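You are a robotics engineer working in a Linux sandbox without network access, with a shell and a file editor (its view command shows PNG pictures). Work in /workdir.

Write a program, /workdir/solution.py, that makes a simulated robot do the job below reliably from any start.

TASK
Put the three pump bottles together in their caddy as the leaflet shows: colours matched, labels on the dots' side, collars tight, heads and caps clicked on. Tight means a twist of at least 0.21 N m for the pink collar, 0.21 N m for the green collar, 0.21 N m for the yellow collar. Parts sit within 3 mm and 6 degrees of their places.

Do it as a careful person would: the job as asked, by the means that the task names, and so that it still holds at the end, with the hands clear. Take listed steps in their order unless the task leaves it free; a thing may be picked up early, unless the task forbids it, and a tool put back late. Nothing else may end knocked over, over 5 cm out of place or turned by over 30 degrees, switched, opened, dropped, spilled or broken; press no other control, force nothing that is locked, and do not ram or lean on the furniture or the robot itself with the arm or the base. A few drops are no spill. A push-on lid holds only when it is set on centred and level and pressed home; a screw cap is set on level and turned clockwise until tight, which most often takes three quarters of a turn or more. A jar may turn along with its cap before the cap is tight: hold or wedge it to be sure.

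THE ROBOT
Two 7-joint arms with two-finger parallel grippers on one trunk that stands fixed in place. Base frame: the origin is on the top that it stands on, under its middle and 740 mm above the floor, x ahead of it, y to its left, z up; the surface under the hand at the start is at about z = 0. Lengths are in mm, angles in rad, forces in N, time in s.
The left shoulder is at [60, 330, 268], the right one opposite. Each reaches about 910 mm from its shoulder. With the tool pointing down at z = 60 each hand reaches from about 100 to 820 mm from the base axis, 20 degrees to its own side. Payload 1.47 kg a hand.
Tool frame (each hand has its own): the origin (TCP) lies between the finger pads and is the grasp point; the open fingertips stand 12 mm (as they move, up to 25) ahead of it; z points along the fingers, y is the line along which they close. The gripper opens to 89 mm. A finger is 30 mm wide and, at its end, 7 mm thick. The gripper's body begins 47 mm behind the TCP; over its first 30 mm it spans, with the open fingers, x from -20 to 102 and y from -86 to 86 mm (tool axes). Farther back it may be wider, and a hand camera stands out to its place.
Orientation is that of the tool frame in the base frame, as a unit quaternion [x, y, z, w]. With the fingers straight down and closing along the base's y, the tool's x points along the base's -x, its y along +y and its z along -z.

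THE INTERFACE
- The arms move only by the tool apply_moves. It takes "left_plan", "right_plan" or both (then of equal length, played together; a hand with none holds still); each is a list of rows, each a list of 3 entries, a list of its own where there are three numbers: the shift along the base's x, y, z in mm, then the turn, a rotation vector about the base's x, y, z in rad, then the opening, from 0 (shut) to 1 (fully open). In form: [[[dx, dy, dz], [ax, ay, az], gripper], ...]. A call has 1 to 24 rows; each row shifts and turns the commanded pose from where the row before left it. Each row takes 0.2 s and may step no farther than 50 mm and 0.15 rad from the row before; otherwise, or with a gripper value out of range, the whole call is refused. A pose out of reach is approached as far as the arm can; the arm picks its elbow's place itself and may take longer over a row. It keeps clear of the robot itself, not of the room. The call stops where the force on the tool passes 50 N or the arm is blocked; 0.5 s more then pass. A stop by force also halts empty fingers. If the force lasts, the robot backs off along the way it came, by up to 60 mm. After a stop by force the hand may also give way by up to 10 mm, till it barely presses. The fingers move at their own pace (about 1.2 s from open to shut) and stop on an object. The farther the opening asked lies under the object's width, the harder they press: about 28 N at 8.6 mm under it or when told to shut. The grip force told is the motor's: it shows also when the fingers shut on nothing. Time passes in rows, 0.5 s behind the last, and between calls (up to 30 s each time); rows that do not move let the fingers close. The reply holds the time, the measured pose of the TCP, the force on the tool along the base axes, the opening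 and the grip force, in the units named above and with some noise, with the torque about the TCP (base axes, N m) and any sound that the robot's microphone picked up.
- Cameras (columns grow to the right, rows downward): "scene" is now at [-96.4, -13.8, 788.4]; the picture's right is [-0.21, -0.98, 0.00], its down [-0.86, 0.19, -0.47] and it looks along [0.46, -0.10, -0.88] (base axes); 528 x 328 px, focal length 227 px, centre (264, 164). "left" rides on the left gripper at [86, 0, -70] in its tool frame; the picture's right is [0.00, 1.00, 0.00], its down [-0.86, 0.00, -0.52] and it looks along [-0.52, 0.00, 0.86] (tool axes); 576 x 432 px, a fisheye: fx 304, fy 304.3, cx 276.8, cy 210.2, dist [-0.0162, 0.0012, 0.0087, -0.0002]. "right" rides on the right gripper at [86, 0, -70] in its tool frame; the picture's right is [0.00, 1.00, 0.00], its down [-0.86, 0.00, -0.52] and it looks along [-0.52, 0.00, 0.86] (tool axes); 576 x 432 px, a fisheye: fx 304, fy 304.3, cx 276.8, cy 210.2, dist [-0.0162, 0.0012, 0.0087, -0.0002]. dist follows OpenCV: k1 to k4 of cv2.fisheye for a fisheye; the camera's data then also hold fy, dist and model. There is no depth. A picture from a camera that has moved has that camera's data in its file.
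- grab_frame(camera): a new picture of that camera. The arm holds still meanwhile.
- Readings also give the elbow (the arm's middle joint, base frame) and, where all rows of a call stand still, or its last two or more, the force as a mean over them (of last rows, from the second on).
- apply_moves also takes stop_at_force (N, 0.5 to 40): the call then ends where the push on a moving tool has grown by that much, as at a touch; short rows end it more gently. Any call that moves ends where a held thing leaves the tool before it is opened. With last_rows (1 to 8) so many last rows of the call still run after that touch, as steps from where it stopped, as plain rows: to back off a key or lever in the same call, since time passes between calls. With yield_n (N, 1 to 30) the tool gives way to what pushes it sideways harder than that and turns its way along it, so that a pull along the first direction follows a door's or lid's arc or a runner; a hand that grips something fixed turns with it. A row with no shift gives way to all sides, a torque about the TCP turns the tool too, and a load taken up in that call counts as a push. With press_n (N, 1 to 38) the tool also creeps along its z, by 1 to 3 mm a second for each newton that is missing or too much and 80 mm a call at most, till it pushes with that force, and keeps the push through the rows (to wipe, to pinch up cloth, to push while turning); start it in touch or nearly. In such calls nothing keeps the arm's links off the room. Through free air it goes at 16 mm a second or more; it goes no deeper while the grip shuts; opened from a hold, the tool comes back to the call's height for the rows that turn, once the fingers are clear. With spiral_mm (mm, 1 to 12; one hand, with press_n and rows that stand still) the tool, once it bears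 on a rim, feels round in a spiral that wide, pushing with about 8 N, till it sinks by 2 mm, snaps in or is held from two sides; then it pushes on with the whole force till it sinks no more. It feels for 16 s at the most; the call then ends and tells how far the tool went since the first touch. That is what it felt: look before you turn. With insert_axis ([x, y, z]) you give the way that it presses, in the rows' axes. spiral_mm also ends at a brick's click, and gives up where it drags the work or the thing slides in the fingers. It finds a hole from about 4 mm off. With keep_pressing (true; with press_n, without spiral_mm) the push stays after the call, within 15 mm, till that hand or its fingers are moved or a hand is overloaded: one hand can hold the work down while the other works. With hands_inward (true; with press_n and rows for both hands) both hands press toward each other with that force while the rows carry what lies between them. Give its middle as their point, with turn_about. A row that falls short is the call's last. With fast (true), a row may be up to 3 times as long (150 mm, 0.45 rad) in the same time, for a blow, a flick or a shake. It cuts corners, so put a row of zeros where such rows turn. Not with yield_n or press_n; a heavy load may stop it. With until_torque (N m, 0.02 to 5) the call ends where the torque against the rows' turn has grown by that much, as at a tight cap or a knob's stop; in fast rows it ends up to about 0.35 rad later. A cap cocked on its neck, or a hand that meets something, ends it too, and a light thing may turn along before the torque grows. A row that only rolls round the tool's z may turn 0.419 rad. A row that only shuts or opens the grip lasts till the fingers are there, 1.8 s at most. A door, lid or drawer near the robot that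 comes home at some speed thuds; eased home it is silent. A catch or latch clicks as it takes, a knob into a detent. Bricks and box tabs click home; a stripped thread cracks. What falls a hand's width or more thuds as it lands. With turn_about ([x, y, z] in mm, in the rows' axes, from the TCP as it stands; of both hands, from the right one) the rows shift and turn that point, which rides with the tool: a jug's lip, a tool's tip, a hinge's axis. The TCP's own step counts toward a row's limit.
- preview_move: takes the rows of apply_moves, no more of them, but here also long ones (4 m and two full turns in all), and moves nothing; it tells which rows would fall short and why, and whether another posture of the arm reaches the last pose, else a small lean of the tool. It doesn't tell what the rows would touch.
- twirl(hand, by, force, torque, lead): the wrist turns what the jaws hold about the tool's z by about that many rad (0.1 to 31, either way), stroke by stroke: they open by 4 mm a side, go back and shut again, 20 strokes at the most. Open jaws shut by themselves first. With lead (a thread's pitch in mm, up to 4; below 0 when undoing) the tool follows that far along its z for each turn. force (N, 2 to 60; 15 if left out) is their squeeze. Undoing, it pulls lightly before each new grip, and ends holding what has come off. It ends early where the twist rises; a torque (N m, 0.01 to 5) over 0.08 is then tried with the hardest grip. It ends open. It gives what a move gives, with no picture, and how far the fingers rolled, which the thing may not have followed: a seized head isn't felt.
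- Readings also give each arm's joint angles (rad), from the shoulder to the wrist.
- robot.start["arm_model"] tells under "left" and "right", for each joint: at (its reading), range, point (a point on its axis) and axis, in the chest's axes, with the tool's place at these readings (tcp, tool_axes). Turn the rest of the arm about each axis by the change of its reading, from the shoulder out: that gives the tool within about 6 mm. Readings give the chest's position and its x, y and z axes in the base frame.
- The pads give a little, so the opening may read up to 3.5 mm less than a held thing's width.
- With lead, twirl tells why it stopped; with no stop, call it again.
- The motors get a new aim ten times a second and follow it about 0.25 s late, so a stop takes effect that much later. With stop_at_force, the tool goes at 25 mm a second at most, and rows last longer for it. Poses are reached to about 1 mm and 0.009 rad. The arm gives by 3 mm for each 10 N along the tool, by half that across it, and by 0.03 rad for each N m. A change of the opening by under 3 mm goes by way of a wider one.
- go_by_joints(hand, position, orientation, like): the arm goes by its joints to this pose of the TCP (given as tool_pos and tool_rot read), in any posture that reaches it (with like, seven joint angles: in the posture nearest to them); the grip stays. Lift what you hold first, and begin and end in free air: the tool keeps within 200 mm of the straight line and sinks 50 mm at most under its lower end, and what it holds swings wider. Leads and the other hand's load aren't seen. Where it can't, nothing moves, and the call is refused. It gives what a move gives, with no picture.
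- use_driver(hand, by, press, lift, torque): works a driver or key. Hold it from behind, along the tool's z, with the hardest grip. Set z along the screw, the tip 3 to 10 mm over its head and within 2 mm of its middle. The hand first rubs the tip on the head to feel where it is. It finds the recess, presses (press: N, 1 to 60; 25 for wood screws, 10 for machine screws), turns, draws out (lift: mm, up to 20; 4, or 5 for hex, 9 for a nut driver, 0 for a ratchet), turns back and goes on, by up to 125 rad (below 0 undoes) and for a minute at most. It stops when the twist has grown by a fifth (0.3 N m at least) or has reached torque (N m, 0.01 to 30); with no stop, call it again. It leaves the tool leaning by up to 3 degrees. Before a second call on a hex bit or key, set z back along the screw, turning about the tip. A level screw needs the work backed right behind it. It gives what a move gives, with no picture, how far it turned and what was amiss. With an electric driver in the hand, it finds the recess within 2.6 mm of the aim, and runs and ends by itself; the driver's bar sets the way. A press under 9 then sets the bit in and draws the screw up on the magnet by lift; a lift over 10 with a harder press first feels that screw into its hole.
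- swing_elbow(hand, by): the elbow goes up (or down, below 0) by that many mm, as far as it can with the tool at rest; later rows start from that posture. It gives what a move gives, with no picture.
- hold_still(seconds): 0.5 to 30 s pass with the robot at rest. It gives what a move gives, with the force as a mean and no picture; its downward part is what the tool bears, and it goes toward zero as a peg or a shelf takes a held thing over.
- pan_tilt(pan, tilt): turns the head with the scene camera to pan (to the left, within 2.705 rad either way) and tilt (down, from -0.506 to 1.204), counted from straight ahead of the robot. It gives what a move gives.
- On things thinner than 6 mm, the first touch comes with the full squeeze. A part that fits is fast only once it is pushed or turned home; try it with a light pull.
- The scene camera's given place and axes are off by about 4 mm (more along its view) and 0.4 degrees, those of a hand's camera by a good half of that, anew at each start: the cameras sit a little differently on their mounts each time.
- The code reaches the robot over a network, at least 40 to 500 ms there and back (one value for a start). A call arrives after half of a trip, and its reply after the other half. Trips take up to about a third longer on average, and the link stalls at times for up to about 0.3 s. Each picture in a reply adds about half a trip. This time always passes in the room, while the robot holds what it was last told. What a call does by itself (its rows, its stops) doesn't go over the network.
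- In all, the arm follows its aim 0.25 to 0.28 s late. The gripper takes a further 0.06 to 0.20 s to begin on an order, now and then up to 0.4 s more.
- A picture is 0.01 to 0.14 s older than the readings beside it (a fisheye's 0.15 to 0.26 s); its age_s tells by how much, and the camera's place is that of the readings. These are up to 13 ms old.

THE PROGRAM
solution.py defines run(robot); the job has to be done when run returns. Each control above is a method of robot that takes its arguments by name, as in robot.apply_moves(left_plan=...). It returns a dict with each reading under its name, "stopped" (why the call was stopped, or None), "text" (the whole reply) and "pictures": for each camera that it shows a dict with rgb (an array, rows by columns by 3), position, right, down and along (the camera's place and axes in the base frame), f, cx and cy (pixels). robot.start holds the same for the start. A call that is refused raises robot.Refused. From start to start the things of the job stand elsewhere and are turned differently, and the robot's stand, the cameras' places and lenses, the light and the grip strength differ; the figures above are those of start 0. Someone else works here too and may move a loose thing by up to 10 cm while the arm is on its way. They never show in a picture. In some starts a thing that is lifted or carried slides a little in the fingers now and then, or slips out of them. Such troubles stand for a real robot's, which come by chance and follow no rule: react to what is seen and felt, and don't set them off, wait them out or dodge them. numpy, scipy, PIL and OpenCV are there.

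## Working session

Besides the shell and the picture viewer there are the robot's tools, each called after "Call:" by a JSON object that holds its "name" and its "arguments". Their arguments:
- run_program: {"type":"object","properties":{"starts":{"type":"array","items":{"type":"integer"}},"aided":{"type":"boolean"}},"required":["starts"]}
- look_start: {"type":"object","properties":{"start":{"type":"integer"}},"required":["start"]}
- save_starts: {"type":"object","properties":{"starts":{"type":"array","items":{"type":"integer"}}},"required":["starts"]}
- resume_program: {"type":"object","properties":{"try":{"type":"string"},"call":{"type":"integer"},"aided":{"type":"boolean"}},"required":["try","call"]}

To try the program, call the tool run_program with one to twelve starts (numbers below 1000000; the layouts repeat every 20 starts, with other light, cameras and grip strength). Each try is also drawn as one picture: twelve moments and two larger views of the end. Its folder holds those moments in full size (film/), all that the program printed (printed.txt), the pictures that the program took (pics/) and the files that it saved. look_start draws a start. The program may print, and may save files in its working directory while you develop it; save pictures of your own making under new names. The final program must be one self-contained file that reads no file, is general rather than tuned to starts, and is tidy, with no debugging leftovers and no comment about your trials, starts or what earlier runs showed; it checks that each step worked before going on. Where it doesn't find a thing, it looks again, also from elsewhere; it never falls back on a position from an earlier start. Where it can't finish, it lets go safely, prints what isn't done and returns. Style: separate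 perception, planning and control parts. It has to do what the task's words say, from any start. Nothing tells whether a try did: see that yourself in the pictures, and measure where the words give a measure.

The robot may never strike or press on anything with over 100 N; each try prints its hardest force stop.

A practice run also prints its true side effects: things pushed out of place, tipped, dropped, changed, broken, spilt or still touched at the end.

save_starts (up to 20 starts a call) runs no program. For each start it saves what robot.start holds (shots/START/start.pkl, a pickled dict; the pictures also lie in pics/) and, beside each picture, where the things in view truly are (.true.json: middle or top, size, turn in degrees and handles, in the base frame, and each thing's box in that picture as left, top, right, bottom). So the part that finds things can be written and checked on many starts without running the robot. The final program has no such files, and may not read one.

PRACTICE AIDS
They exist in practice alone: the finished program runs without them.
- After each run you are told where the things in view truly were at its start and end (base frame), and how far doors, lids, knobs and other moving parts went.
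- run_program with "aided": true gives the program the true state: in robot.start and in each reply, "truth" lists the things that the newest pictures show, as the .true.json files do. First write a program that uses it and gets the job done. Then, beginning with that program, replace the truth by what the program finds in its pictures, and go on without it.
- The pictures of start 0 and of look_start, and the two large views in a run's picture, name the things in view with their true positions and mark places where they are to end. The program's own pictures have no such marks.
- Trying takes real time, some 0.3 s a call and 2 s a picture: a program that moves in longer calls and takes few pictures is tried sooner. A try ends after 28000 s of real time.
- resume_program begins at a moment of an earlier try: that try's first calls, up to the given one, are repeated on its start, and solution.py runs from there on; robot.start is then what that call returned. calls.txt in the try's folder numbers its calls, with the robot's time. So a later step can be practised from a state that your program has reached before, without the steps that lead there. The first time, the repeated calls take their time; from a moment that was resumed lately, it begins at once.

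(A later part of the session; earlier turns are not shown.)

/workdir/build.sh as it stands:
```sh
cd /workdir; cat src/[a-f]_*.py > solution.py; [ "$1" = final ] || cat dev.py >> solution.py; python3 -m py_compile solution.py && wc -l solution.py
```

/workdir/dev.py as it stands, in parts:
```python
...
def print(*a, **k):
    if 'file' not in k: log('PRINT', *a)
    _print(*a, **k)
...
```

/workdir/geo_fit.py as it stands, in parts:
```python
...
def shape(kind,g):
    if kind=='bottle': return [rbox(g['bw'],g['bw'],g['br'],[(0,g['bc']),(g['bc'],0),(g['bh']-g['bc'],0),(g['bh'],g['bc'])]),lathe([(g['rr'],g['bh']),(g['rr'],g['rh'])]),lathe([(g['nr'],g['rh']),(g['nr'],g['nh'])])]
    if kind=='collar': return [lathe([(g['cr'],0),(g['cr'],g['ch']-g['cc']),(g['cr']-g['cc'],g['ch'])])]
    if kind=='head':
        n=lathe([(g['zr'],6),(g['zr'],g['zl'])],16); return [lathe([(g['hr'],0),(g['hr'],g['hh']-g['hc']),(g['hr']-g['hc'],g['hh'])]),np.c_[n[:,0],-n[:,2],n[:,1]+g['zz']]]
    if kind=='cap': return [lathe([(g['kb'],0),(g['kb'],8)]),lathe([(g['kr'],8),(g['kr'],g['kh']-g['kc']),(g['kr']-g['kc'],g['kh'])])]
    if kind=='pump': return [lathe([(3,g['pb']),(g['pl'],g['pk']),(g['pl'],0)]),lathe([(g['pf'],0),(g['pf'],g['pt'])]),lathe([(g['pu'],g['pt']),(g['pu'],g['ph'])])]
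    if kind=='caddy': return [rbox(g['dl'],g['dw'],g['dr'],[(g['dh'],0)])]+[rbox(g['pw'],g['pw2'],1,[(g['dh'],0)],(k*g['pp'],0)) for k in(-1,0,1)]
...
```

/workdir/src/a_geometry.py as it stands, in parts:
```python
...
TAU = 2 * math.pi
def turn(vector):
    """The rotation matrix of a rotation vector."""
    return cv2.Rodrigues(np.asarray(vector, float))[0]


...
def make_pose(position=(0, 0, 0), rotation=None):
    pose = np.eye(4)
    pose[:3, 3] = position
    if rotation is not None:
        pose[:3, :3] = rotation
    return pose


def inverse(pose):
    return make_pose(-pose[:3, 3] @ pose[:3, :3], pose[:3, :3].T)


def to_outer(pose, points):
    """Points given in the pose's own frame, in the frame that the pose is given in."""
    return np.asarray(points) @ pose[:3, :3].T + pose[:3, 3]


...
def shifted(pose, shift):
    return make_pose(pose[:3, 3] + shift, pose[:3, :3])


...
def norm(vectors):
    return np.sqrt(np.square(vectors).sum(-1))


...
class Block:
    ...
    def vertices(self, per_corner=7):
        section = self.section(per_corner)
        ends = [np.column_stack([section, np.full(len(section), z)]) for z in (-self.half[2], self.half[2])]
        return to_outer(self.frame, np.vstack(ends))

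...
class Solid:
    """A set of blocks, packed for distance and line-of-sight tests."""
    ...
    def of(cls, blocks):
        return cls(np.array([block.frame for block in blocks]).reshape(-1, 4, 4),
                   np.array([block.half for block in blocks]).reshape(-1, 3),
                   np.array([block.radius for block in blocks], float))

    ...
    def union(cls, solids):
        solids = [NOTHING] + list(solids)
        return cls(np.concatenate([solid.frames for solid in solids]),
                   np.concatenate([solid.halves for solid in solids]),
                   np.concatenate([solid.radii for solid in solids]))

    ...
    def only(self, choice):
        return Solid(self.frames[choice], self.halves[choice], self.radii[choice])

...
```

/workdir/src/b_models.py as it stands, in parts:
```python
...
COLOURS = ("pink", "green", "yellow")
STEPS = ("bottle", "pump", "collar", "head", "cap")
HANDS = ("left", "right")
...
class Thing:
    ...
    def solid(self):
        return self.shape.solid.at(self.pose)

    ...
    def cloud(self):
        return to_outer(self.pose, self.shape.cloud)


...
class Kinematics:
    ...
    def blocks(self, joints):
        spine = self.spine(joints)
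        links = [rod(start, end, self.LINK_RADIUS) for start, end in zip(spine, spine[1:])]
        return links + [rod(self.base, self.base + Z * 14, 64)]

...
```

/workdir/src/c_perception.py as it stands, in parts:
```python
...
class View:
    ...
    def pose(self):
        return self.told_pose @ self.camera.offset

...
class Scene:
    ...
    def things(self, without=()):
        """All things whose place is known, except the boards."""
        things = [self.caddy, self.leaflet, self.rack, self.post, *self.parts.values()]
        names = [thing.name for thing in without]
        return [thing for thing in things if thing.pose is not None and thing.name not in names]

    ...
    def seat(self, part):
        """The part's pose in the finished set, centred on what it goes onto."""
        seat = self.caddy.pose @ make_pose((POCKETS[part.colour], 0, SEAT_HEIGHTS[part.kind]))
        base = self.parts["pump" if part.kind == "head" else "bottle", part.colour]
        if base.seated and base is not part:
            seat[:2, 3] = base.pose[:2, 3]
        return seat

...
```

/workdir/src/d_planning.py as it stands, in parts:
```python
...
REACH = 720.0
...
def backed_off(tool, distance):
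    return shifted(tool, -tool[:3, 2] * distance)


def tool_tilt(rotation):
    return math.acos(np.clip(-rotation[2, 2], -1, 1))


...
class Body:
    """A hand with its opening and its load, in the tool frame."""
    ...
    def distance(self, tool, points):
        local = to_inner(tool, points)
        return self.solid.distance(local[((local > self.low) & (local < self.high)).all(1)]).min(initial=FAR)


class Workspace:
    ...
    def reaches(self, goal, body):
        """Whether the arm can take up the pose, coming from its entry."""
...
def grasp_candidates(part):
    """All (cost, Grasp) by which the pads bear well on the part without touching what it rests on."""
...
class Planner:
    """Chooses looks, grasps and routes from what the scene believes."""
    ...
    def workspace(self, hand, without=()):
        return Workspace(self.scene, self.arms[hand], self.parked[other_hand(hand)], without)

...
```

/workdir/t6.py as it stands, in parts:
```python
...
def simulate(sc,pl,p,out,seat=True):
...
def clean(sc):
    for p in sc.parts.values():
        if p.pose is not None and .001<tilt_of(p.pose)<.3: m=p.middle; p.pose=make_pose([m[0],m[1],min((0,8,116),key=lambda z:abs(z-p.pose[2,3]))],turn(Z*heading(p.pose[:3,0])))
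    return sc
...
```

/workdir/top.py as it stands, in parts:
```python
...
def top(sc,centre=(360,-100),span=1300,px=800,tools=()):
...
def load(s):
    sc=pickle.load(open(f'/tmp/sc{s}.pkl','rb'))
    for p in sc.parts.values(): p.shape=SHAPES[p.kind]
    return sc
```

```bash
cd /workdir && cat > t7.py <<'E'
from t6 import *
def upto(s,kind,col):
    sc=clean(load(s)); pl=Planner(sc,KIN)
    for k in STEPS:
        for c in COLOURS:
            p=sc.parts[k,c]
            if (k,c)==(kind,col): return sc,pl,p
            p.pose=sc.seat(p); p.seated=True
def why(sc,pl,p,n=12):
    rows=[]
    for cost,g in grasp_candidates(p):
        T=p.pose@inverse(g.hold)
        for h in HANDS:
            if norm((p.middle-KIN[h].base)[:2])>REACH: continue
            sp=SP.setdefault((id(sc),h),None) or pl.workspace(h,[p]); SP[id(sc),h]=sp
            reach=abs(to_outer(g.hold,p.shape.cloud)[:,1]).max(); b=Body(2*reach+7)
            rows.append((sp.gap(T,b),h,T,g,b,sp))
    rows.sort(key=lambda r:-r[0]); bulk=p.shape.cloud[p.shape.solid.only([0]).distance(p.shape.cloud)<.1]
    for gap,h,T,g,b,sp in rows[:n]:
        P=to_outer(T,b.probes); print(h,'gap %.1f robot %.1f tilt %.0f'%(gap,sp.robot.distance(P).min(),np.degrees(tool_tilt(T))),'self %.1f'%Body(g.width).distance(inverse(g.hold),bulk),'reach',sp.reaches(T,b),'back',[round(sp.gap(backed_off(T,k),b),1) for k in (25,55)],'closing',g.hold[1,:3])
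    return rows
SP={}
if __name__=='__main__':
    sc,pl,p=upto(105,'head','yellow'); print(p.pose); rows=why(sc,pl,p)
    cv2.imwrite('v/a.png',top(sc,(150,-200),420,700,[(rows[0][2],30)]))
E
python3 t7.py
```

```text
[[  -0.36    0.63   -0.69  147.14]
 [  -0.34    0.6     0.73 -214.85]
 [   0.87    0.49    0.      8.57]
 [   0.      0.      0.      1.  ]]
right gap 6.1 robot 6.1 tilt 22 self 0.0 reach False back [np.float64(2.9), np.float64(12.7)] closing [ 0.49 -0.87  0.  ]
right gap 5.7 robot 5.7 tilt 22 self 0.0 reach False back [np.float64(3.0), np.float64(12.3)] closing [ 0.49 -0.87  0.  ]
right gap 5.0 robot 6.1 tilt 22 self 0.0 reach False back [np.float64(2.9), np.float64(12.7)] closing [-0.49  0.87  0.  ]
left gap 4.9 robot 7.6 tilt 15 self 0.0 reach True back [np.float64(1.4), np.float64(7.2)] closing [ 0.7  -0.71  0.  ]
right gap 4.9 robot 15.4 tilt 15 self 0.0 reach False back [np.float64(1.4), np.float64(11.9)] closing [ 0.7  -0.71  0.  ]
right gap 4.9 robot 4.9 tilt 15 self 0.0 reach False back [np.float64(3.4), np.float64(7.5)] closing [-0.49  0.87  0.  ]
right gap 4.9 robot 4.9 tilt 15 self 0.0 reach False back [np.float64(3.4), np.float64(7.5)] closing [ 0.49 -0.87  0.  ]
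right gap 4.4 robot 4.6 tilt 15 self 0.0 reach False back [np.float64(3.2), np.float64(7.3)] closing [-0.49  0.87  0.  ]
right gap 4.4 robot 4.6 tilt 15 self 0.0 reach False back [np.float64(3.2), np.float64(7.3)] closing [ 0.49 -0.87  0.  ]
left gap 4.2 robot 9.2 tilt 30 self 0.0 reach True back [np.float64(-4.4), np.float64(-7.1)] closing [ 0.49 -0.87  0.  ]
right gap 4.2 robot 12.0 tilt 30 self 0.0 reach False back [np.float64(-0.9), np.float64(5.9)] closing [ 0.49 -0.87  0.  ]
right gap 4.1 robot 4.1 tilt 7 self 0.0 reach False back [np.float64(1.2), np.float64(3.0)] closing [-0.49  0.87  0.  ]
```

View /workdir/v/a.png

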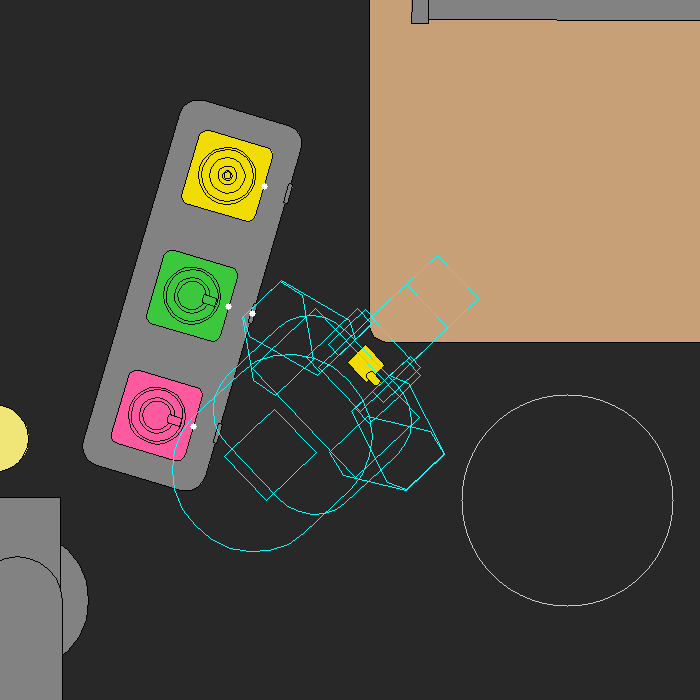

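```bash
cd /workdir && cat > mc.py <<'E'
# Monte-Carlo: a part lies or stands at a random place, at the stage at which it is needed
from t7 import *
def random_case(seed):
    rng=np.random.default_rng(seed); s=rng.choice([100,101,102,103,104,105,106,107,110,111,112,113,117,119]); k=rng.choice(STEPS); c=rng.choice(COLOURS)
    sc,pl,p=upto(s,k,c); mode=rng.choice(['up','lie','lie','down'] if k in('collar','head','cap') else ['lie'] if k=='pump' else ['up','lie'])
    others=Solid.union([t.solid for t in sc.things([p])]+[Solid.of(K.blocks(K.zero)).only([0,-1]) for K in KIN.values()]); boards=Solid.union(b.solid for b in sc.boards)
    while True:
        xy=np.array([rng.uniform(50,sc.table[1,0]-120),rng.uniform(sc.table[0,1]+150,sc.table[1,1]-150),0])
        if rng.random()<.5: xy=sc.caddy.pose[:3,3]+[*rng.normal(0,110,2),0]
        R=turn(Z*rng.uniform(0,TAU))@turn(X*{'up':0,'lie':math.pi/2,'down':math.pi}[mode])@turn(Z*(rng.uniform(-1.8,1.8)+math.pi if k=='head' and mode=='lie' else rng.integers(4)*TAU/4))
        if k=='pump': R=turn(Z*rng.uniform(0,TAU))@turn(X*(math.pi/2-0.09))
        V=p.shape.vertices@R.T; T=make_pose(xy-R@p.shape.middle*[1,1,0]-Z*V[:,2].min(),R); C=to_outer(T,p.shape.cloud)
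        d=boards.distance(C*[1,1,0]+Z*4)
        if d.min()<0:
            if d.max()>0: continue
            T=shifted(T,Z*8); C=C+Z*8
        gap=others.distance(C).min()
        if gap>0.5 and 40<xy[0]<sc.table[1,0]-100: break
    p.pose=T; return s,sc,pl,p,mode,gap
if __name__=='__main__':
  for seed in range(int(sys.argv[1]),int(sys.argv[2])):
    s,sc,pl,p,mode,gap=random_case(seed); out=[]; t=time.time(); m=p.middle
    near=min(sc.things([p]),key=lambda t:t.solid.distance(p.cloud).min()).name
    ok=simulate(sc,pl,p,out)
    print(seed,s,'OK' if ok else 'FAIL',p.kind,mode,m.round(),'gap %.0f'%gap,near,'r%.0f'%min(norm((m-K.base)[:2]) for K in KIN.values()),'%.0fs'%(time.time()-t),len(out),'' if ok else out,flush=True)
E
nohup nice python3 mc.py 0 400 > mc0.txt 2>&1 &
cd /workdir; sh build.sh
```

```text
2555 solution.py
```

Call:
{"name": "run_program", "arguments": {"starts": [108,109,110,111,113,114,116,118], "aided": true}}

```text
start 108: the program ran to its end; ended at 1848 s after 880 calls; force stops 0; side effects: none; picture: runs/019_start108/film.png
truly, at the start (base frame, mm): bottle caddy middle [317.0, 33.0, 20.0], turned -169.0 degrees; pink bottle middle [395.0, 197.0, 61.0], turned 42.0 degrees; pink pump middle [463.0, -360.0, 83.0], turned -90.0 degrees; green bottle middle [406.0, 377.0, 61.0], turned -114.0 degrees; green pump middle [463.0, -220.0, 83.0], turned -90.0 degrees; yellow bottle middle [631.0, 379.0, 53.0], turned -162.0 degrees; yellow pump middle [463.0, -290.0, 83.0], turned -90.0 degrees; pink collar middle [417.0, -114.0, 9.0], turned 152.0 degrees; pink pump head middle [524.0, -286.0, 8.0], turned -171.0 degrees; pink travel cap middle [99.0, 67.0, 32.0], turned 15.0 degrees; green collar middle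 [339.0, -251.0, 17.0], turned -90.0 degrees; green pump head middle [425.0, -57.0, 8.0], turned 73.0 degrees; green travel cap middle [564.0, 286.0, 32.0], turned 5.0 degrees; yellow collar middle [204.0, -98.0, 9.0], turned 71.0 degrees; yellow pump head middle [313.0, -336.0, 16.0], turned -146.0 degrees; yellow travel cap middle [134.0, 183.0, 32.0], turned 161.0 degrees
truly, at the end (base frame, mm): bottle caddy middle [317.0, 33.0, 20.0], turned -169.0 degrees; pink bottle middle [391.0, 47.0, 63.0], turned -169.0 degrees; pink pump middle [391.0, 47.0, 82.0], turned -88.0 degrees; green bottle middle [318.0, 34.0, 63.0], turned -169.0 degrees; green pump middle [318.0, 33.0, 82.0], turned -86.0 degrees; yellow bottle middle [244.0, 19.0, 63.0], turned -169.0 degrees; pink collar middle [391.0, 47.0, 112.0], turned 144.0 degrees; pink pump head middle [391.0, 50.0, 144.0], turned -169.0 degrees; pink travel cap middle [391.0, 47.0, 126.0], turned 15.0 degrees; green collar middle [318.0, 34.0, 112.0], turned -101.0 degrees; green pump head middle [317.0, 36.0, 144.0], turned -169.0 degrees; green travel cap middle [318.0, 34.0, 126.0], turned 10.0 degrees; yellow collar middle [244.0, 19.0, 112.0], turned 65.0 degrees; yellow pump head middle [244.0, 23.0, 144.0], turned -169.0 degrees; yellow travel cap middle [244.0, 19.0, 126.0], turned 167.0 degrees; bottle board middle [375.0, 290.0, 4.0], turned -90.0 degrees
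All three bottles are put together.

start 109: the program ran to its end; ended at 2923 s after 1427 calls; force stops 1, the hardest at 56 N; side effects: none; picture: runs/019_start109/film.png
truly, at the start (base frame, mm): bottle caddy middle [416.0, 3.0, 20.0], turned 81.0 degrees; pink bottle middle [165.0, 96.0, 53.0], turned 159.0 degrees; pink pump middle [455.0, -381.0, 83.0], turned -91.0 degrees; green bottle middle [421.0, 331.0, 61.0], turned 59.0 degrees; green pump middle [456.0, -241.0, 83.0], turned -91.0 degrees; yellow bottle middle [579.0, 372.0, 23.0], turned -11.0 degrees; yellow pump middle [456.0, -311.0, 83.0], turned -91.0 degrees; pink collar middle [340.0, -289.0, 17.0], turned 180.0 degrees; pink pump head middle [225.0, 40.0, 8.0], turned -179.0 degrees; pink travel cap middle [315.0, 21.0, 32.0], turned -127.0 degrees; green collar middle [281.0, -260.0, 17.0], turned 94.0 degrees; green pump head middle [528.0, -351.0, 8.0], turned 137.0 degrees; green travel cap middle [286.0, 345.0, 40.0], turned 21.0 degrees; yellow collar middle [200.0, -255.0, 9.0], turned -42.0 degrees; yellow pump head middle [621.0, -270.0, 8.0], turned 122.0 degrees; yellow travel cap middle [406.0, 493.0, 32.0], turned 115.0 degrees
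truly, at the end (base frame, mm): bottle caddy middle [416.0, 3.0, 20.0], turned 81.0 degrees; pink bottle middle [404.0, -72.0, 63.0], turned 81.0 degrees; pink pump middle [404.0, -72.0, 82.0], turned -86.0 degrees; green bottle middle [416.0, 3.0, 63.0], turned 83.0 degrees; green pump middle [415.0, 2.0, 82.0], turned -96.0 degrees; yellow bottle middle [427.0, 76.0, 63.0], turned 81.0 degrees; yellow pump middle [428.0, 77.0, 83.0], turned -95.0 degrees; pink collar middle [404.0, -72.0, 112.0], turned 168.0 degrees; pink pump head middle [372.0, -136.0, 11.0], turned 91.0 degrees; pink travel cap middle [315.0, 21.0, 32.0], turned -127.0 degrees; green collar middle [416.0, 3.0, 112.0], turned 93.0 degrees; green pump head middle [528.0, -351.0, 8.0], turned 137.0 degrees; green travel cap middle [286.0, 345.0, 40.0], turned 21.0 degrees; yellow collar middle [291.0, -230.0, 17.0], turned -60.0 degrees; yellow pump head middle [621.0, -270.0, 8.0], turned 122.0 degrees; yellow travel cap middle [406.0, 493.0, 32.0], turned 115.0 degrees
me() - t
                                 ~^^^^^^^^^^^^^^^
  File "solution.py", line 1187, in still_there
    quality = self.refine(trial, (7, 5, 3, 2)).quality
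              ~~~~~~~~~~~^^^^^^^^^^^^^^^^^^^^^
  File "solution.py", line 953, in refine
    quality, prior = self.quality(part, views), self.resting_prior(part)
                                                ~~~~~~~~~~~~~~~~~~^^^^^^
  File "solution.py", line 939, in resting_prior
    drop = min((height - bottom for height in self.resting_heights(thing, thing.middle, rotation)), key=abs)
ValueError: min() iterable argument is empty

start 110: the program ran to its end; ended at 2038 s after 1120 calls; force stops 0; side effects: none; picture: runs/019_start110/film.png
truly, at the start (base frame, mm): bottle caddy middle [191.0, -149.0, 20.0], turned -109.0 degrees; pink bottle middle [138.0, 254.0, 53.0], turned 46.0 degrees; pink pump middle [413.0, -510.0, 83.0], turned -90.0 degrees; green bottle middle [343.0, -88.0, 53.0], turned -73.0 degrees; green pump middle [413.0, -370.0, 83.0], turned -90.0 degrees; yellow bottle middle [544.0, 286.0, 53.0], turned -35.0 degrees; yellow pump middle [413.0, -440.0, 83.0], turned -90.0 degrees; pink collar middle [450.0, -632.0, 9.0], turned 36.0 degrees; pink pump head middle [57.0, -425.0, 8.0], turned -169.0 degrees; pink travel cap middle [280.0, 357.0, 32.0], turned -61.0 degrees; green collar middle [255.0, -618.0, 9.0], turned 42.0 degrees; green pump head middle [192.0, -307.0, 8.0], turned 77.0 degrees; green travel cap middle [209.0, 85.0, 40.0], turned 87.0 degrees; yellow collar middle [487.0, -403.0, 9.0], turned 114.0 degrees; yellow pump head middle [192.0, -345.0, 8.0], turned -98.0 degrees; yellow travel cap middle [418.0, -111.0, 32.0], turned 50.0 degrees
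truly, at the end (base frame, mm): bottle caddy middle [191.0, -149.0, 20.0], turned -109.0 degrees; pink bottle middle [216.0, -78.0, 63.0], turned -108.0 degrees; green bottle middle [191.0, -149.0, 63.0], turned -109.0 degrees; green pump middle [190.0, -149.0, 82.0], turned -90.0 degrees; yellow bottle middle [166.0, -220.0, 63.0], turned -109.0 degrees; yellow pump middle [166.0, -220.0, 82.0], turned -77.0 degrees; pink collar middle [216.0, -78.0, 112.0], turned 20.0 degrees; pink pump head middle [213.0, -77.0, 144.0], turned -110.0 degrees; pink travel cap middle [216.0, -78.0, 126.0], turned -83.0 degrees; green collar middle [191.0, -149.0, 112.0], turned 28.0 degrees; green pump head middle [188.0, -148.0, 144.0], turned -110.0 degrees; green travel cap middle [191.0, -149.0, 126.0], turned 79.0 degrees; yellow collar middle [166.0, -220.0, 112.0], turned 57.0 degrees; yellow pump head middle [163.0, -219.0, 144.0], turned -109.0 degrees; yellow travel cap middle [166.0, -220.0, 126.0], turned 78.0 degrees; bottle leaflet middle [560.0, -150.0, 133.0], turned -90.0 degrees
All three bottles are put together.

start 111: the program ran to its end; ended at 1549 s after 873 calls; force stops 0; side effects: none; picture: runs/019_start111/film.png
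truly, at the start (base frame, mm): bottle caddy middle [239.0, -184.0, 20.0], turned 164.0 degrees; pink bottle middle [151.0, 58.0, 23.0], turned -49.0 degrees; pink pump middle [413.0, -510.0, 83.0], turned -90.0 degrees; green bottle middle [429.0, -41.0, 53.0], turned 99.0 degrees; green pump middle [413.0, -370.0, 83.0], turned -90.0 degrees; yellow bottle middle [53.0, 215.0, 53.0], turned -164.0 degrees; yellow pump middle [413.0, -440.0, 83.0], turned -90.0 degrees; pink collar middle [172.0, -628.0, 9.0], turned 51.0 degrees; pink pump head middle [376.0, -593.0, 8.0], turned 145.0 degrees; pink travel cap middle [428.0, -163.0, 32.0], turned -162.0 degrees; green collar middle [159.0, -460.0, 9.0], turned -135.0 degrees; green pump head middle [365.0, -481.0, 16.0], turned -153.0 degrees; green travel cap middle [309.0, 326.0, 32.0], turned -6.0 degrees; yellow collar middle [543.0, -464.0, 9.0], turned -60.0 degrees; yellow pump head middle [306.0, -405.0, 16.0], turned -88.0 degrees; yellow travel cap middle [324.0, -63.0, 32.0], turned -164.0 degrees
truly, at the end (base frame, mm): bottle caddy middle [239.0, -184.0, 20.0], turned 164.0 degrees; pink bottle middle [311.0, -206.0, 63.0], turned 164.0 degrees; pink pump middle [311.0, -205.0, 82.0], turned -88.0 degrees; green bottle middle [239.0, -184.0, 63.0], turned 165.0 degrees; green pump middle [240.0, -185.0, 82.0], turned -82.0 degrees; yellow bottle middle [167.0, -163.0, 63.0], turned 166.0 degrees; yellow pump middle [166.0, -164.0, 82.0], turned -81.0 degrees; pink collar middle [311.0, -206.0, 112.0], turned 31.0 degrees; pink pump head middle [312.0, -202.0, 144.0], turned 164.0 degrees; pink travel cap middle [311.0, -206.0, 126.0], turned -156.0 degrees; green collar middle [239.0, -184.0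, 112.0], turned -164.0 degrees; green pump head middle [240.0, -182.0, 145.0], turned 163.0 degrees; green travel cap middle [239.0, -184.0, 126.0], turned -19.0 degrees; yellow collar middle [167.0, -163.0, 112.0], turned -69.0 degrees; yellow pump head middle [167.0, -161.0, 144.0], turned 163.0 degrees; yellow travel cap middle [167.0, -163.0, 126.0], turned -158.0 degrees
The yellow cap is fast, but does not look right.
All three bottles are put together.

start 113: the program ran to its end; ended at 1908 s after 1033 calls; force stops 0; side effects: none; picture: runs/019_start113/film.png
truly, at the start (base frame, mm): bottle caddy middle [206.0, -54.0, 20.0], turned 20.0 degrees; pink bottle middle [419.0, 286.0, 61.0], turned 69.0 degrees; pink pump middle [356.0, -472.0, 83.0], turned -98.0 degrees; green bottle middle [358.0, 374.0, 23.0], turned -16.0 degrees; green pump middle [376.0, -333.0, 83.0], turned -98.0 degrees; yellow bottle middle [519.0, 218.0, 53.0], turned -118.0 degrees; yellow pump middle [366.0, -402.0, 83.0], turned -98.0 degrees; pink collar middle [280.0, -445.0, 17.0], turned 37.0 degrees; pink pump head middle [496.0, -428.0, 8.0], turned -151.0 degrees; pink travel cap middle [405.0, -44.0, 32.0], turned 129.0 degrees; green collar middle [220.0, -245.0, 14.0], turned 52.0 degrees; green pump head middle [266.0, -321.0, 16.0], turned -123.0 degrees; green travel cap middle [71.0, 136.0, 32.0], turned 151.0 degrees; yellow collar middle [322.0, -184.0, 9.0], turned -125.0 degrees; yellow pump head middle [368.0, -280.0, 16.0], turned -170.0 degrees; yellow travel cap middle [147.0, 144.0, 32.0], turned -11.0 degrees
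truly, at the end (base frame, mm): bottle caddy middle [206.0, -54.0, 20.0], turned 20.0 degrees; pink bottle middle [136.0, -79.0, 63.0], turned 20.0 degrees; pink pump middle [136.0, -79.0, 82.0], turned -103.0 degrees; green bottle middle [206.0, -54.0, 63.0], turned 20.0 degrees; green pump middle [205.0, -54.0, 82.0], turned -87.0 degrees; yellow bottle middle [278.0, -29.0, 63.0], turned 20.0 degrees; pink collar middle [136.0, -79.0, 112.0], turned 21.0 degrees; pink pump head middle [137.0, -82.0, 144.0], turned 20.0 degrees; pink travel cap middle [136.0, -79.0, 126.0], turned 129.0 degrees; green collar middle [206.0, -54.0, 112.0], turned 45.0 degrees; green pump head middle [206.0, -57.0, 145.0], turned 20.0 degrees; green travel cap middle [206.0, -54.0, 126.0], turned 167.0 degrees; yellow collar middle [278.0, -29.0, 112.0], turned -143.0 degrees; yellow pump head middle [278.0, -32.0, 144.0], turned 20.0 degrees; yellow travel cap middle [278.0, -29.0, 126.0], turned -14.0 degrees; bottle leaflet middle [572.0, -84.0, 133.0], turned -89.0 degrees
All three bottles are put together.

start 114: the program ran to its end; ended at 1477 s after 910 calls; force stops 0; side effects: none; picture: runs/019_start114/film.png
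truly, at the start (base frame, mm): bottle caddy middle [221.0, -127.0, 20.0], turned -81.0 degrees; pink bottle middle [309.0, 376.0, 53.0], turned 45.0 degrees; pink pump middle [463.0, -460.0, 83.0], turned -90.0 degrees; green bottle middle [448.0, 184.0, 61.0], turned -133.0 degrees; green pump middle [463.0, -320.0, 83.0], turned -90.0 degrees; yellow bottle middle [148.0, 154.0, 23.0], turned 86.0 degrees; yellow pump middle [463.0, -390.0, 83.0], turned -90.0 degrees; pink collar middle [102.0, -472.0, 9.0], turned -35.0 degrees; pink pump head middle [459.0, -94.0, 8.0], turned -34.0 degrees; pink travel cap middle [413.0, 113.0, 40.0], turned 25.0 degrees; green collar middle [405.0, -382.0, 17.0], turned 81.0 degrees; green pump head middle [346.0, -75.0, 8.0], turned 111.0 degrees; green travel cap middle [364.0, 217.0, 40.0], turned -176.0 degrees; yellow collar middle [299.0, -489.0, 17.0], turned -115.0 degrees; yellow pump head middle [531.0, -324.0, 8.0], turned 83.0 degrees; yellow travel cap middle [348.0, -165.0, 32.0], turned 151.0 degrees
truly, at the end (base frame, mm): bottle caddy middle [221.0, -127.0, 20.0], turned -81.0 degrees; pink bottle middle [209.0, -53.0, 63.0], turned -82.0 degrees; pink pump middle [209.0, -52.0, 82.0], turned -80.0 degrees; green bottle middle [221.0, -126.0, 63.0], turned -81.0 degrees; green pump middle [222.0, -127.0, 82.0], turned -85.0 degrees; yellow bottle middle [144.0, 95.0, 23.0], turned 60.0 degrees; yellow pump middle [463.0, -390.0, 83.0], turned -90.0 degrees; pink collar middle [209.0, -53.0, 112.0], turned -31.0 degrees; pink pump head middle [206.0, -52.0, 145.0], turned -81.0 degrees; pink travel cap middle [209.0, -53.0, 126.0], turned 6.0 degrees; green collar middle [221.0, -126.0, 112.0], turned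 84.0 degrees; green pump head middle [219.0, -127.0, 144.0], turned -82.0 degrees; green travel cap middle [221.0, -126.0, 126.0], turned 172.0 degrees; yellow collar middle [299.0, -489.0, 17.0], turned -115.0 degrees; yellow pump head middle [531.0, -324.0, 8.0], turned 83.0 degrees; yellow travel cap middle [348.0, -165.0, 32.0], turned 151.0 degrees
Not done: the yellow bottle: an earlier step is not done.
Not done: the yellow pump: an earlier step is not done.
Not done: the yellow collar: an earlier step is not done.
Not done: the yellow head: an earlier step is not done.
Not done: the yellow cap: an earlier step is not done.

start 116: the program ran to its end; ended at 4229 s after 3030 calls; force stops 0; side effects: none; picture: runs/019_start116/film.png
truly, at the start (base frame, mm): bottle caddy middle [352.0, -143.0, 20.0], turned -23.0 degrees; pink bottle middle [592.0, 233.0, 53.0], turned -103.0 degrees; pink pump middle [463.0, -460.0, 83.0], turned -90.0 degrees; green bottle middle [193.0, 154.0, 53.0], turned 103.0 degrees; green pump middle [463.0, -320.0, 83.0], turned -90.0 degrees; yellow bottle middle [287.0, 259.0, 61.0], turned -3.0 degrees; yellow pump middle [463.0, -390.0, 83.0], turned -90.0 degrees; pink collar middle [399.0, -368.0, 17.0], turned -143.0 degrees; pink pump head middle [575.0, -417.0, 8.0], turned -90.0 degrees; pink travel cap middle [175.0, -45.0, 32.0], turned -157.0 degrees; green collar middle [605.0, -495.0, 9.0], turned -89.0 degrees; green pump head middle [140.0, -144.0, 8.0], turned 36.0 degrees; green travel cap middle [435.0, 131.0, 40.0], turned -103.0 degrees; yellow collar middle [170.0, -210.0, 9.0], turned 80.0 degrees; yellow pump head middle [223.0, -346.0, 8.0], turned 44.0 degrees; yellow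 travel cap middle [290.0, 159.0, 40.0], turned 0.0 degrees
truly, at the end (base frame, mm): bottle caddy middle [352.0, -143.0, 20.0], turned -23.0 degrees; pink bottle middle [247.0, -200.0, 39.0], turned -23.0 degrees; pink pump middle [241.0, -216.0, 31.0], turned 33.0 degrees; green bottle middle [353.0, -143.0, 63.0], turned -23.0 degrees; green pump middle [354.0, -142.0, 82.0], turned -85.0 degrees; yellow bottle middle [421.0, -172.0, 63.0], turned -23.0 degrees; yellow pump middle [422.0, -173.0, 82.0], turned -94.0 degrees; pink collar middle [230.0, -241.0, 18.0], turned 130.0 degrees; pink pump head middle [729.0, -682.0, 11.0], turned 103.0 degrees; pink travel cap middle [175.0, -45.0, 32.0], turned -157.0 degrees; green collar middle [353.0, -143.0, 112.0], turned -105.0 degrees; green pump head middle [352.0, -145.0, 144.0], turned -22.0 degrees; green travel cap middle [353.0, -143.0, 126.0], turned -100.0 degrees; yellow collar middle [421.0, -172.0, 112.0], turned 62.0 degrees; yellow pump head middle [422.0, -175.0, 145.0], turned 7.0 degrees; yellow travel cap middle [410.0, 111.0, 40.0], turned 66.0 degrees
The green cap is fast, but does not look right.
Not done: the pink head: there is no way to take it.
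Not done: the pink cap: an earlier step is not done.
Not done: the yellow cap: the caddy is no longer where it was.

start 118: the program ran to its end; ended at 2108 s after 1204 calls; force stops 0; side effects: none; picture: runs/019_start118/film.png
truly, at the start (base frame, mm): bottle caddy middle [171.0, -87.0, 20.0], turned 86.0 degrees; pink bottle middle [600.0, 230.0, 53.0], turned 80.0 degrees; pink pump middle [463.0, -460.0, 83.0], turned -90.0 degrees; green bottle middle [294.0, -41.0, 53.0], turned 172.0 degrees; green pump middle [463.0, -320.0, 83.0], turned -90.0 degrees; yellow bottle middle [201.0, 196.0, 53.0], turned -36.0 degrees; yellow pump middle [463.0, -390.0, 83.0], turned -90.0 degrees; pink collar middle [346.0, -421.0, 17.0], turned -22.0 degrees; pink pump head middle [333.0, -103.0, 8.0], turned -163.0 degrees; pink travel cap middle [494.0, 356.0, 32.0], turned 112.0 degrees; green collar middle [275.0, -545.0, 9.0], turned -84.0 degrees; green pump head middle [417.0, -585.0, 8.0], turned -25.0 degrees; green travel cap middle [278.0, 261.0, 40.0], turned 144.0 degrees; yellow collar middle [417.0, -176.0, 9.0], turned -52.0 degrees; yellow pump head middle [397.0, -364.0, 16.0], turned 47.0 degrees; yellow travel cap middle [425.0, 187.0, 40.0], turned -21.0 degrees
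truly, at the end (base frame, mm): bottle caddy middle [171.0, -87.0, 20.0], turned 86.0 degrees; pink bottle middle [166.0, -162.0, 63.0], turned 86.0 degrees; pink pump middle [166.0, -162.0, 82.0], turned -93.0 degrees; green bottle middle [172.0, -87.0, 63.0], turned 86.0 degrees; green pump middle [171.0, -87.0, 82.0], turned -82.0 degrees; yellow bottle middle [177.0, -12.0, 63.0], turned 86.0 degrees; yellow pump middle [177.0, -13.0, 82.0], turned -86.0 degrees; pink collar middle [166.0, -162.0, 112.0], turned -54.0 degrees; pink pump head middle [169.0, -162.0, 144.0], turned 85.0 degrees; pink travel cap middle [166.0, -162.0, 126.0], turned 33.0 degrees; green collar middle [172.0, -87.0, 112.0], turned -102.0 degrees; green pump head middle [174.0, -87.0, 144.0], turned 84.0 degrees; green travel cap middle [172.0, -87.0, 126.0], turned 178.0 degrees; yellow collar middle [177.0, -12.0, 112.0], turned -68.0 degrees; yellow pump head middle [180.0, -13.0, 144.0], turned 85.0 degrees; yellow travel cap middle [177.0, -12.0, 126.0], turned -32.0 degrees
All three bottles are put together.
```

```bash
cd /workdir; ls; wc -l src/*; ps aux | grep -E "python|mc" | head; cat mc0.txt | tail -5; grep -c OK mc0.txt; grep -c FAIL mc0.txt; ls /tmp/*.pkl
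```

```text
__pycache__
all2.sh
build.sh
cs.py
dev.py
ed.py
exp0.py
fails.py
g0.py
geo_fit.py
k.py
kin0.py
lab.py
lib0.py
m.py
mc.py
mc0.txt
mos.py
off.py
pics
plot.py
rp.py
runs
sh.py
shots
slides.py
solution.py
src
src_013
start0
t1.py
t2.py
t3.py
t4.py
t5.py
t6.py
t7.py
top.py
tr.py
v
w0.py
w1.py
w2.py
w3.py
w4.py
w5.py
w6.py
w7.py
x1.py
x2.py
x3.py
x4.py
   229 src/a_geometry.py
   230 src/b_models.py
   819 src/c_perception.py
   512 src/d_planning.py
   436 src/e_control.py
   228 src/f_job.py
  2454 total
agent     3979  0.0  0.0   4320  2664 ?        S    17:34   0:00 grep -E python|mc
395 106 FAIL bottle lie [ 164. -177.   23.] gap 66 yellow head r185 2s 4 ['yellow bottle r r185 tilt15>15 gap25.0 op60 0.5s look 290 0.0s', 'yellow bottle r r258 tilt0>0 gap21.4 op60 0.5s look 150 0.0s', 'yellow bottle r r258 tilt0>0 gap21.4 op60 0.5s look 150 0.0s', 'yellow bottle r r258 tilt0>0 gap21.4 op60 0.5s look 150 0.0s']
396 110 OK pump lie [ 329. -111.   12.] gap 60 yellow cap r347 0s 1 
397 117 FAIL collar down [ 390. -320.   17.] gap 58 rack r330 2s 1 ['yellow collar: NONE 2s at [ 390. -320.   17.] tilt 180']
398 117 OK cap lie [288.  14.  20.] gap 12 caddy r389 21s 2 
399 119 FAIL head lie [ 372. -213.    8.] gap 2 caddy r334 13s 1 ['pink head: NONE 13s at [ 372. -213.    8.] tilt 90']
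315
85
/tmp/pv.pkl
/tmp/pv2.pkl
/tmp/pv3.pkl
/tmp/sc100.pkl
/tmp/sc101.pkl
/tmp/sc102.pkl
/tmp/sc103.pkl
/tmp/sc104.pkl
/tmp/sc105.pkl
/tmp/sc106.pkl
/tmp/sc107.pkl
/tmp/sc110.pkl
/tmp/sc111.pkl
/tmp/sc112.pkl
/tmp/sc113.pkl
/tmp/sc117.pkl
/tmp/sc119.pkl
```

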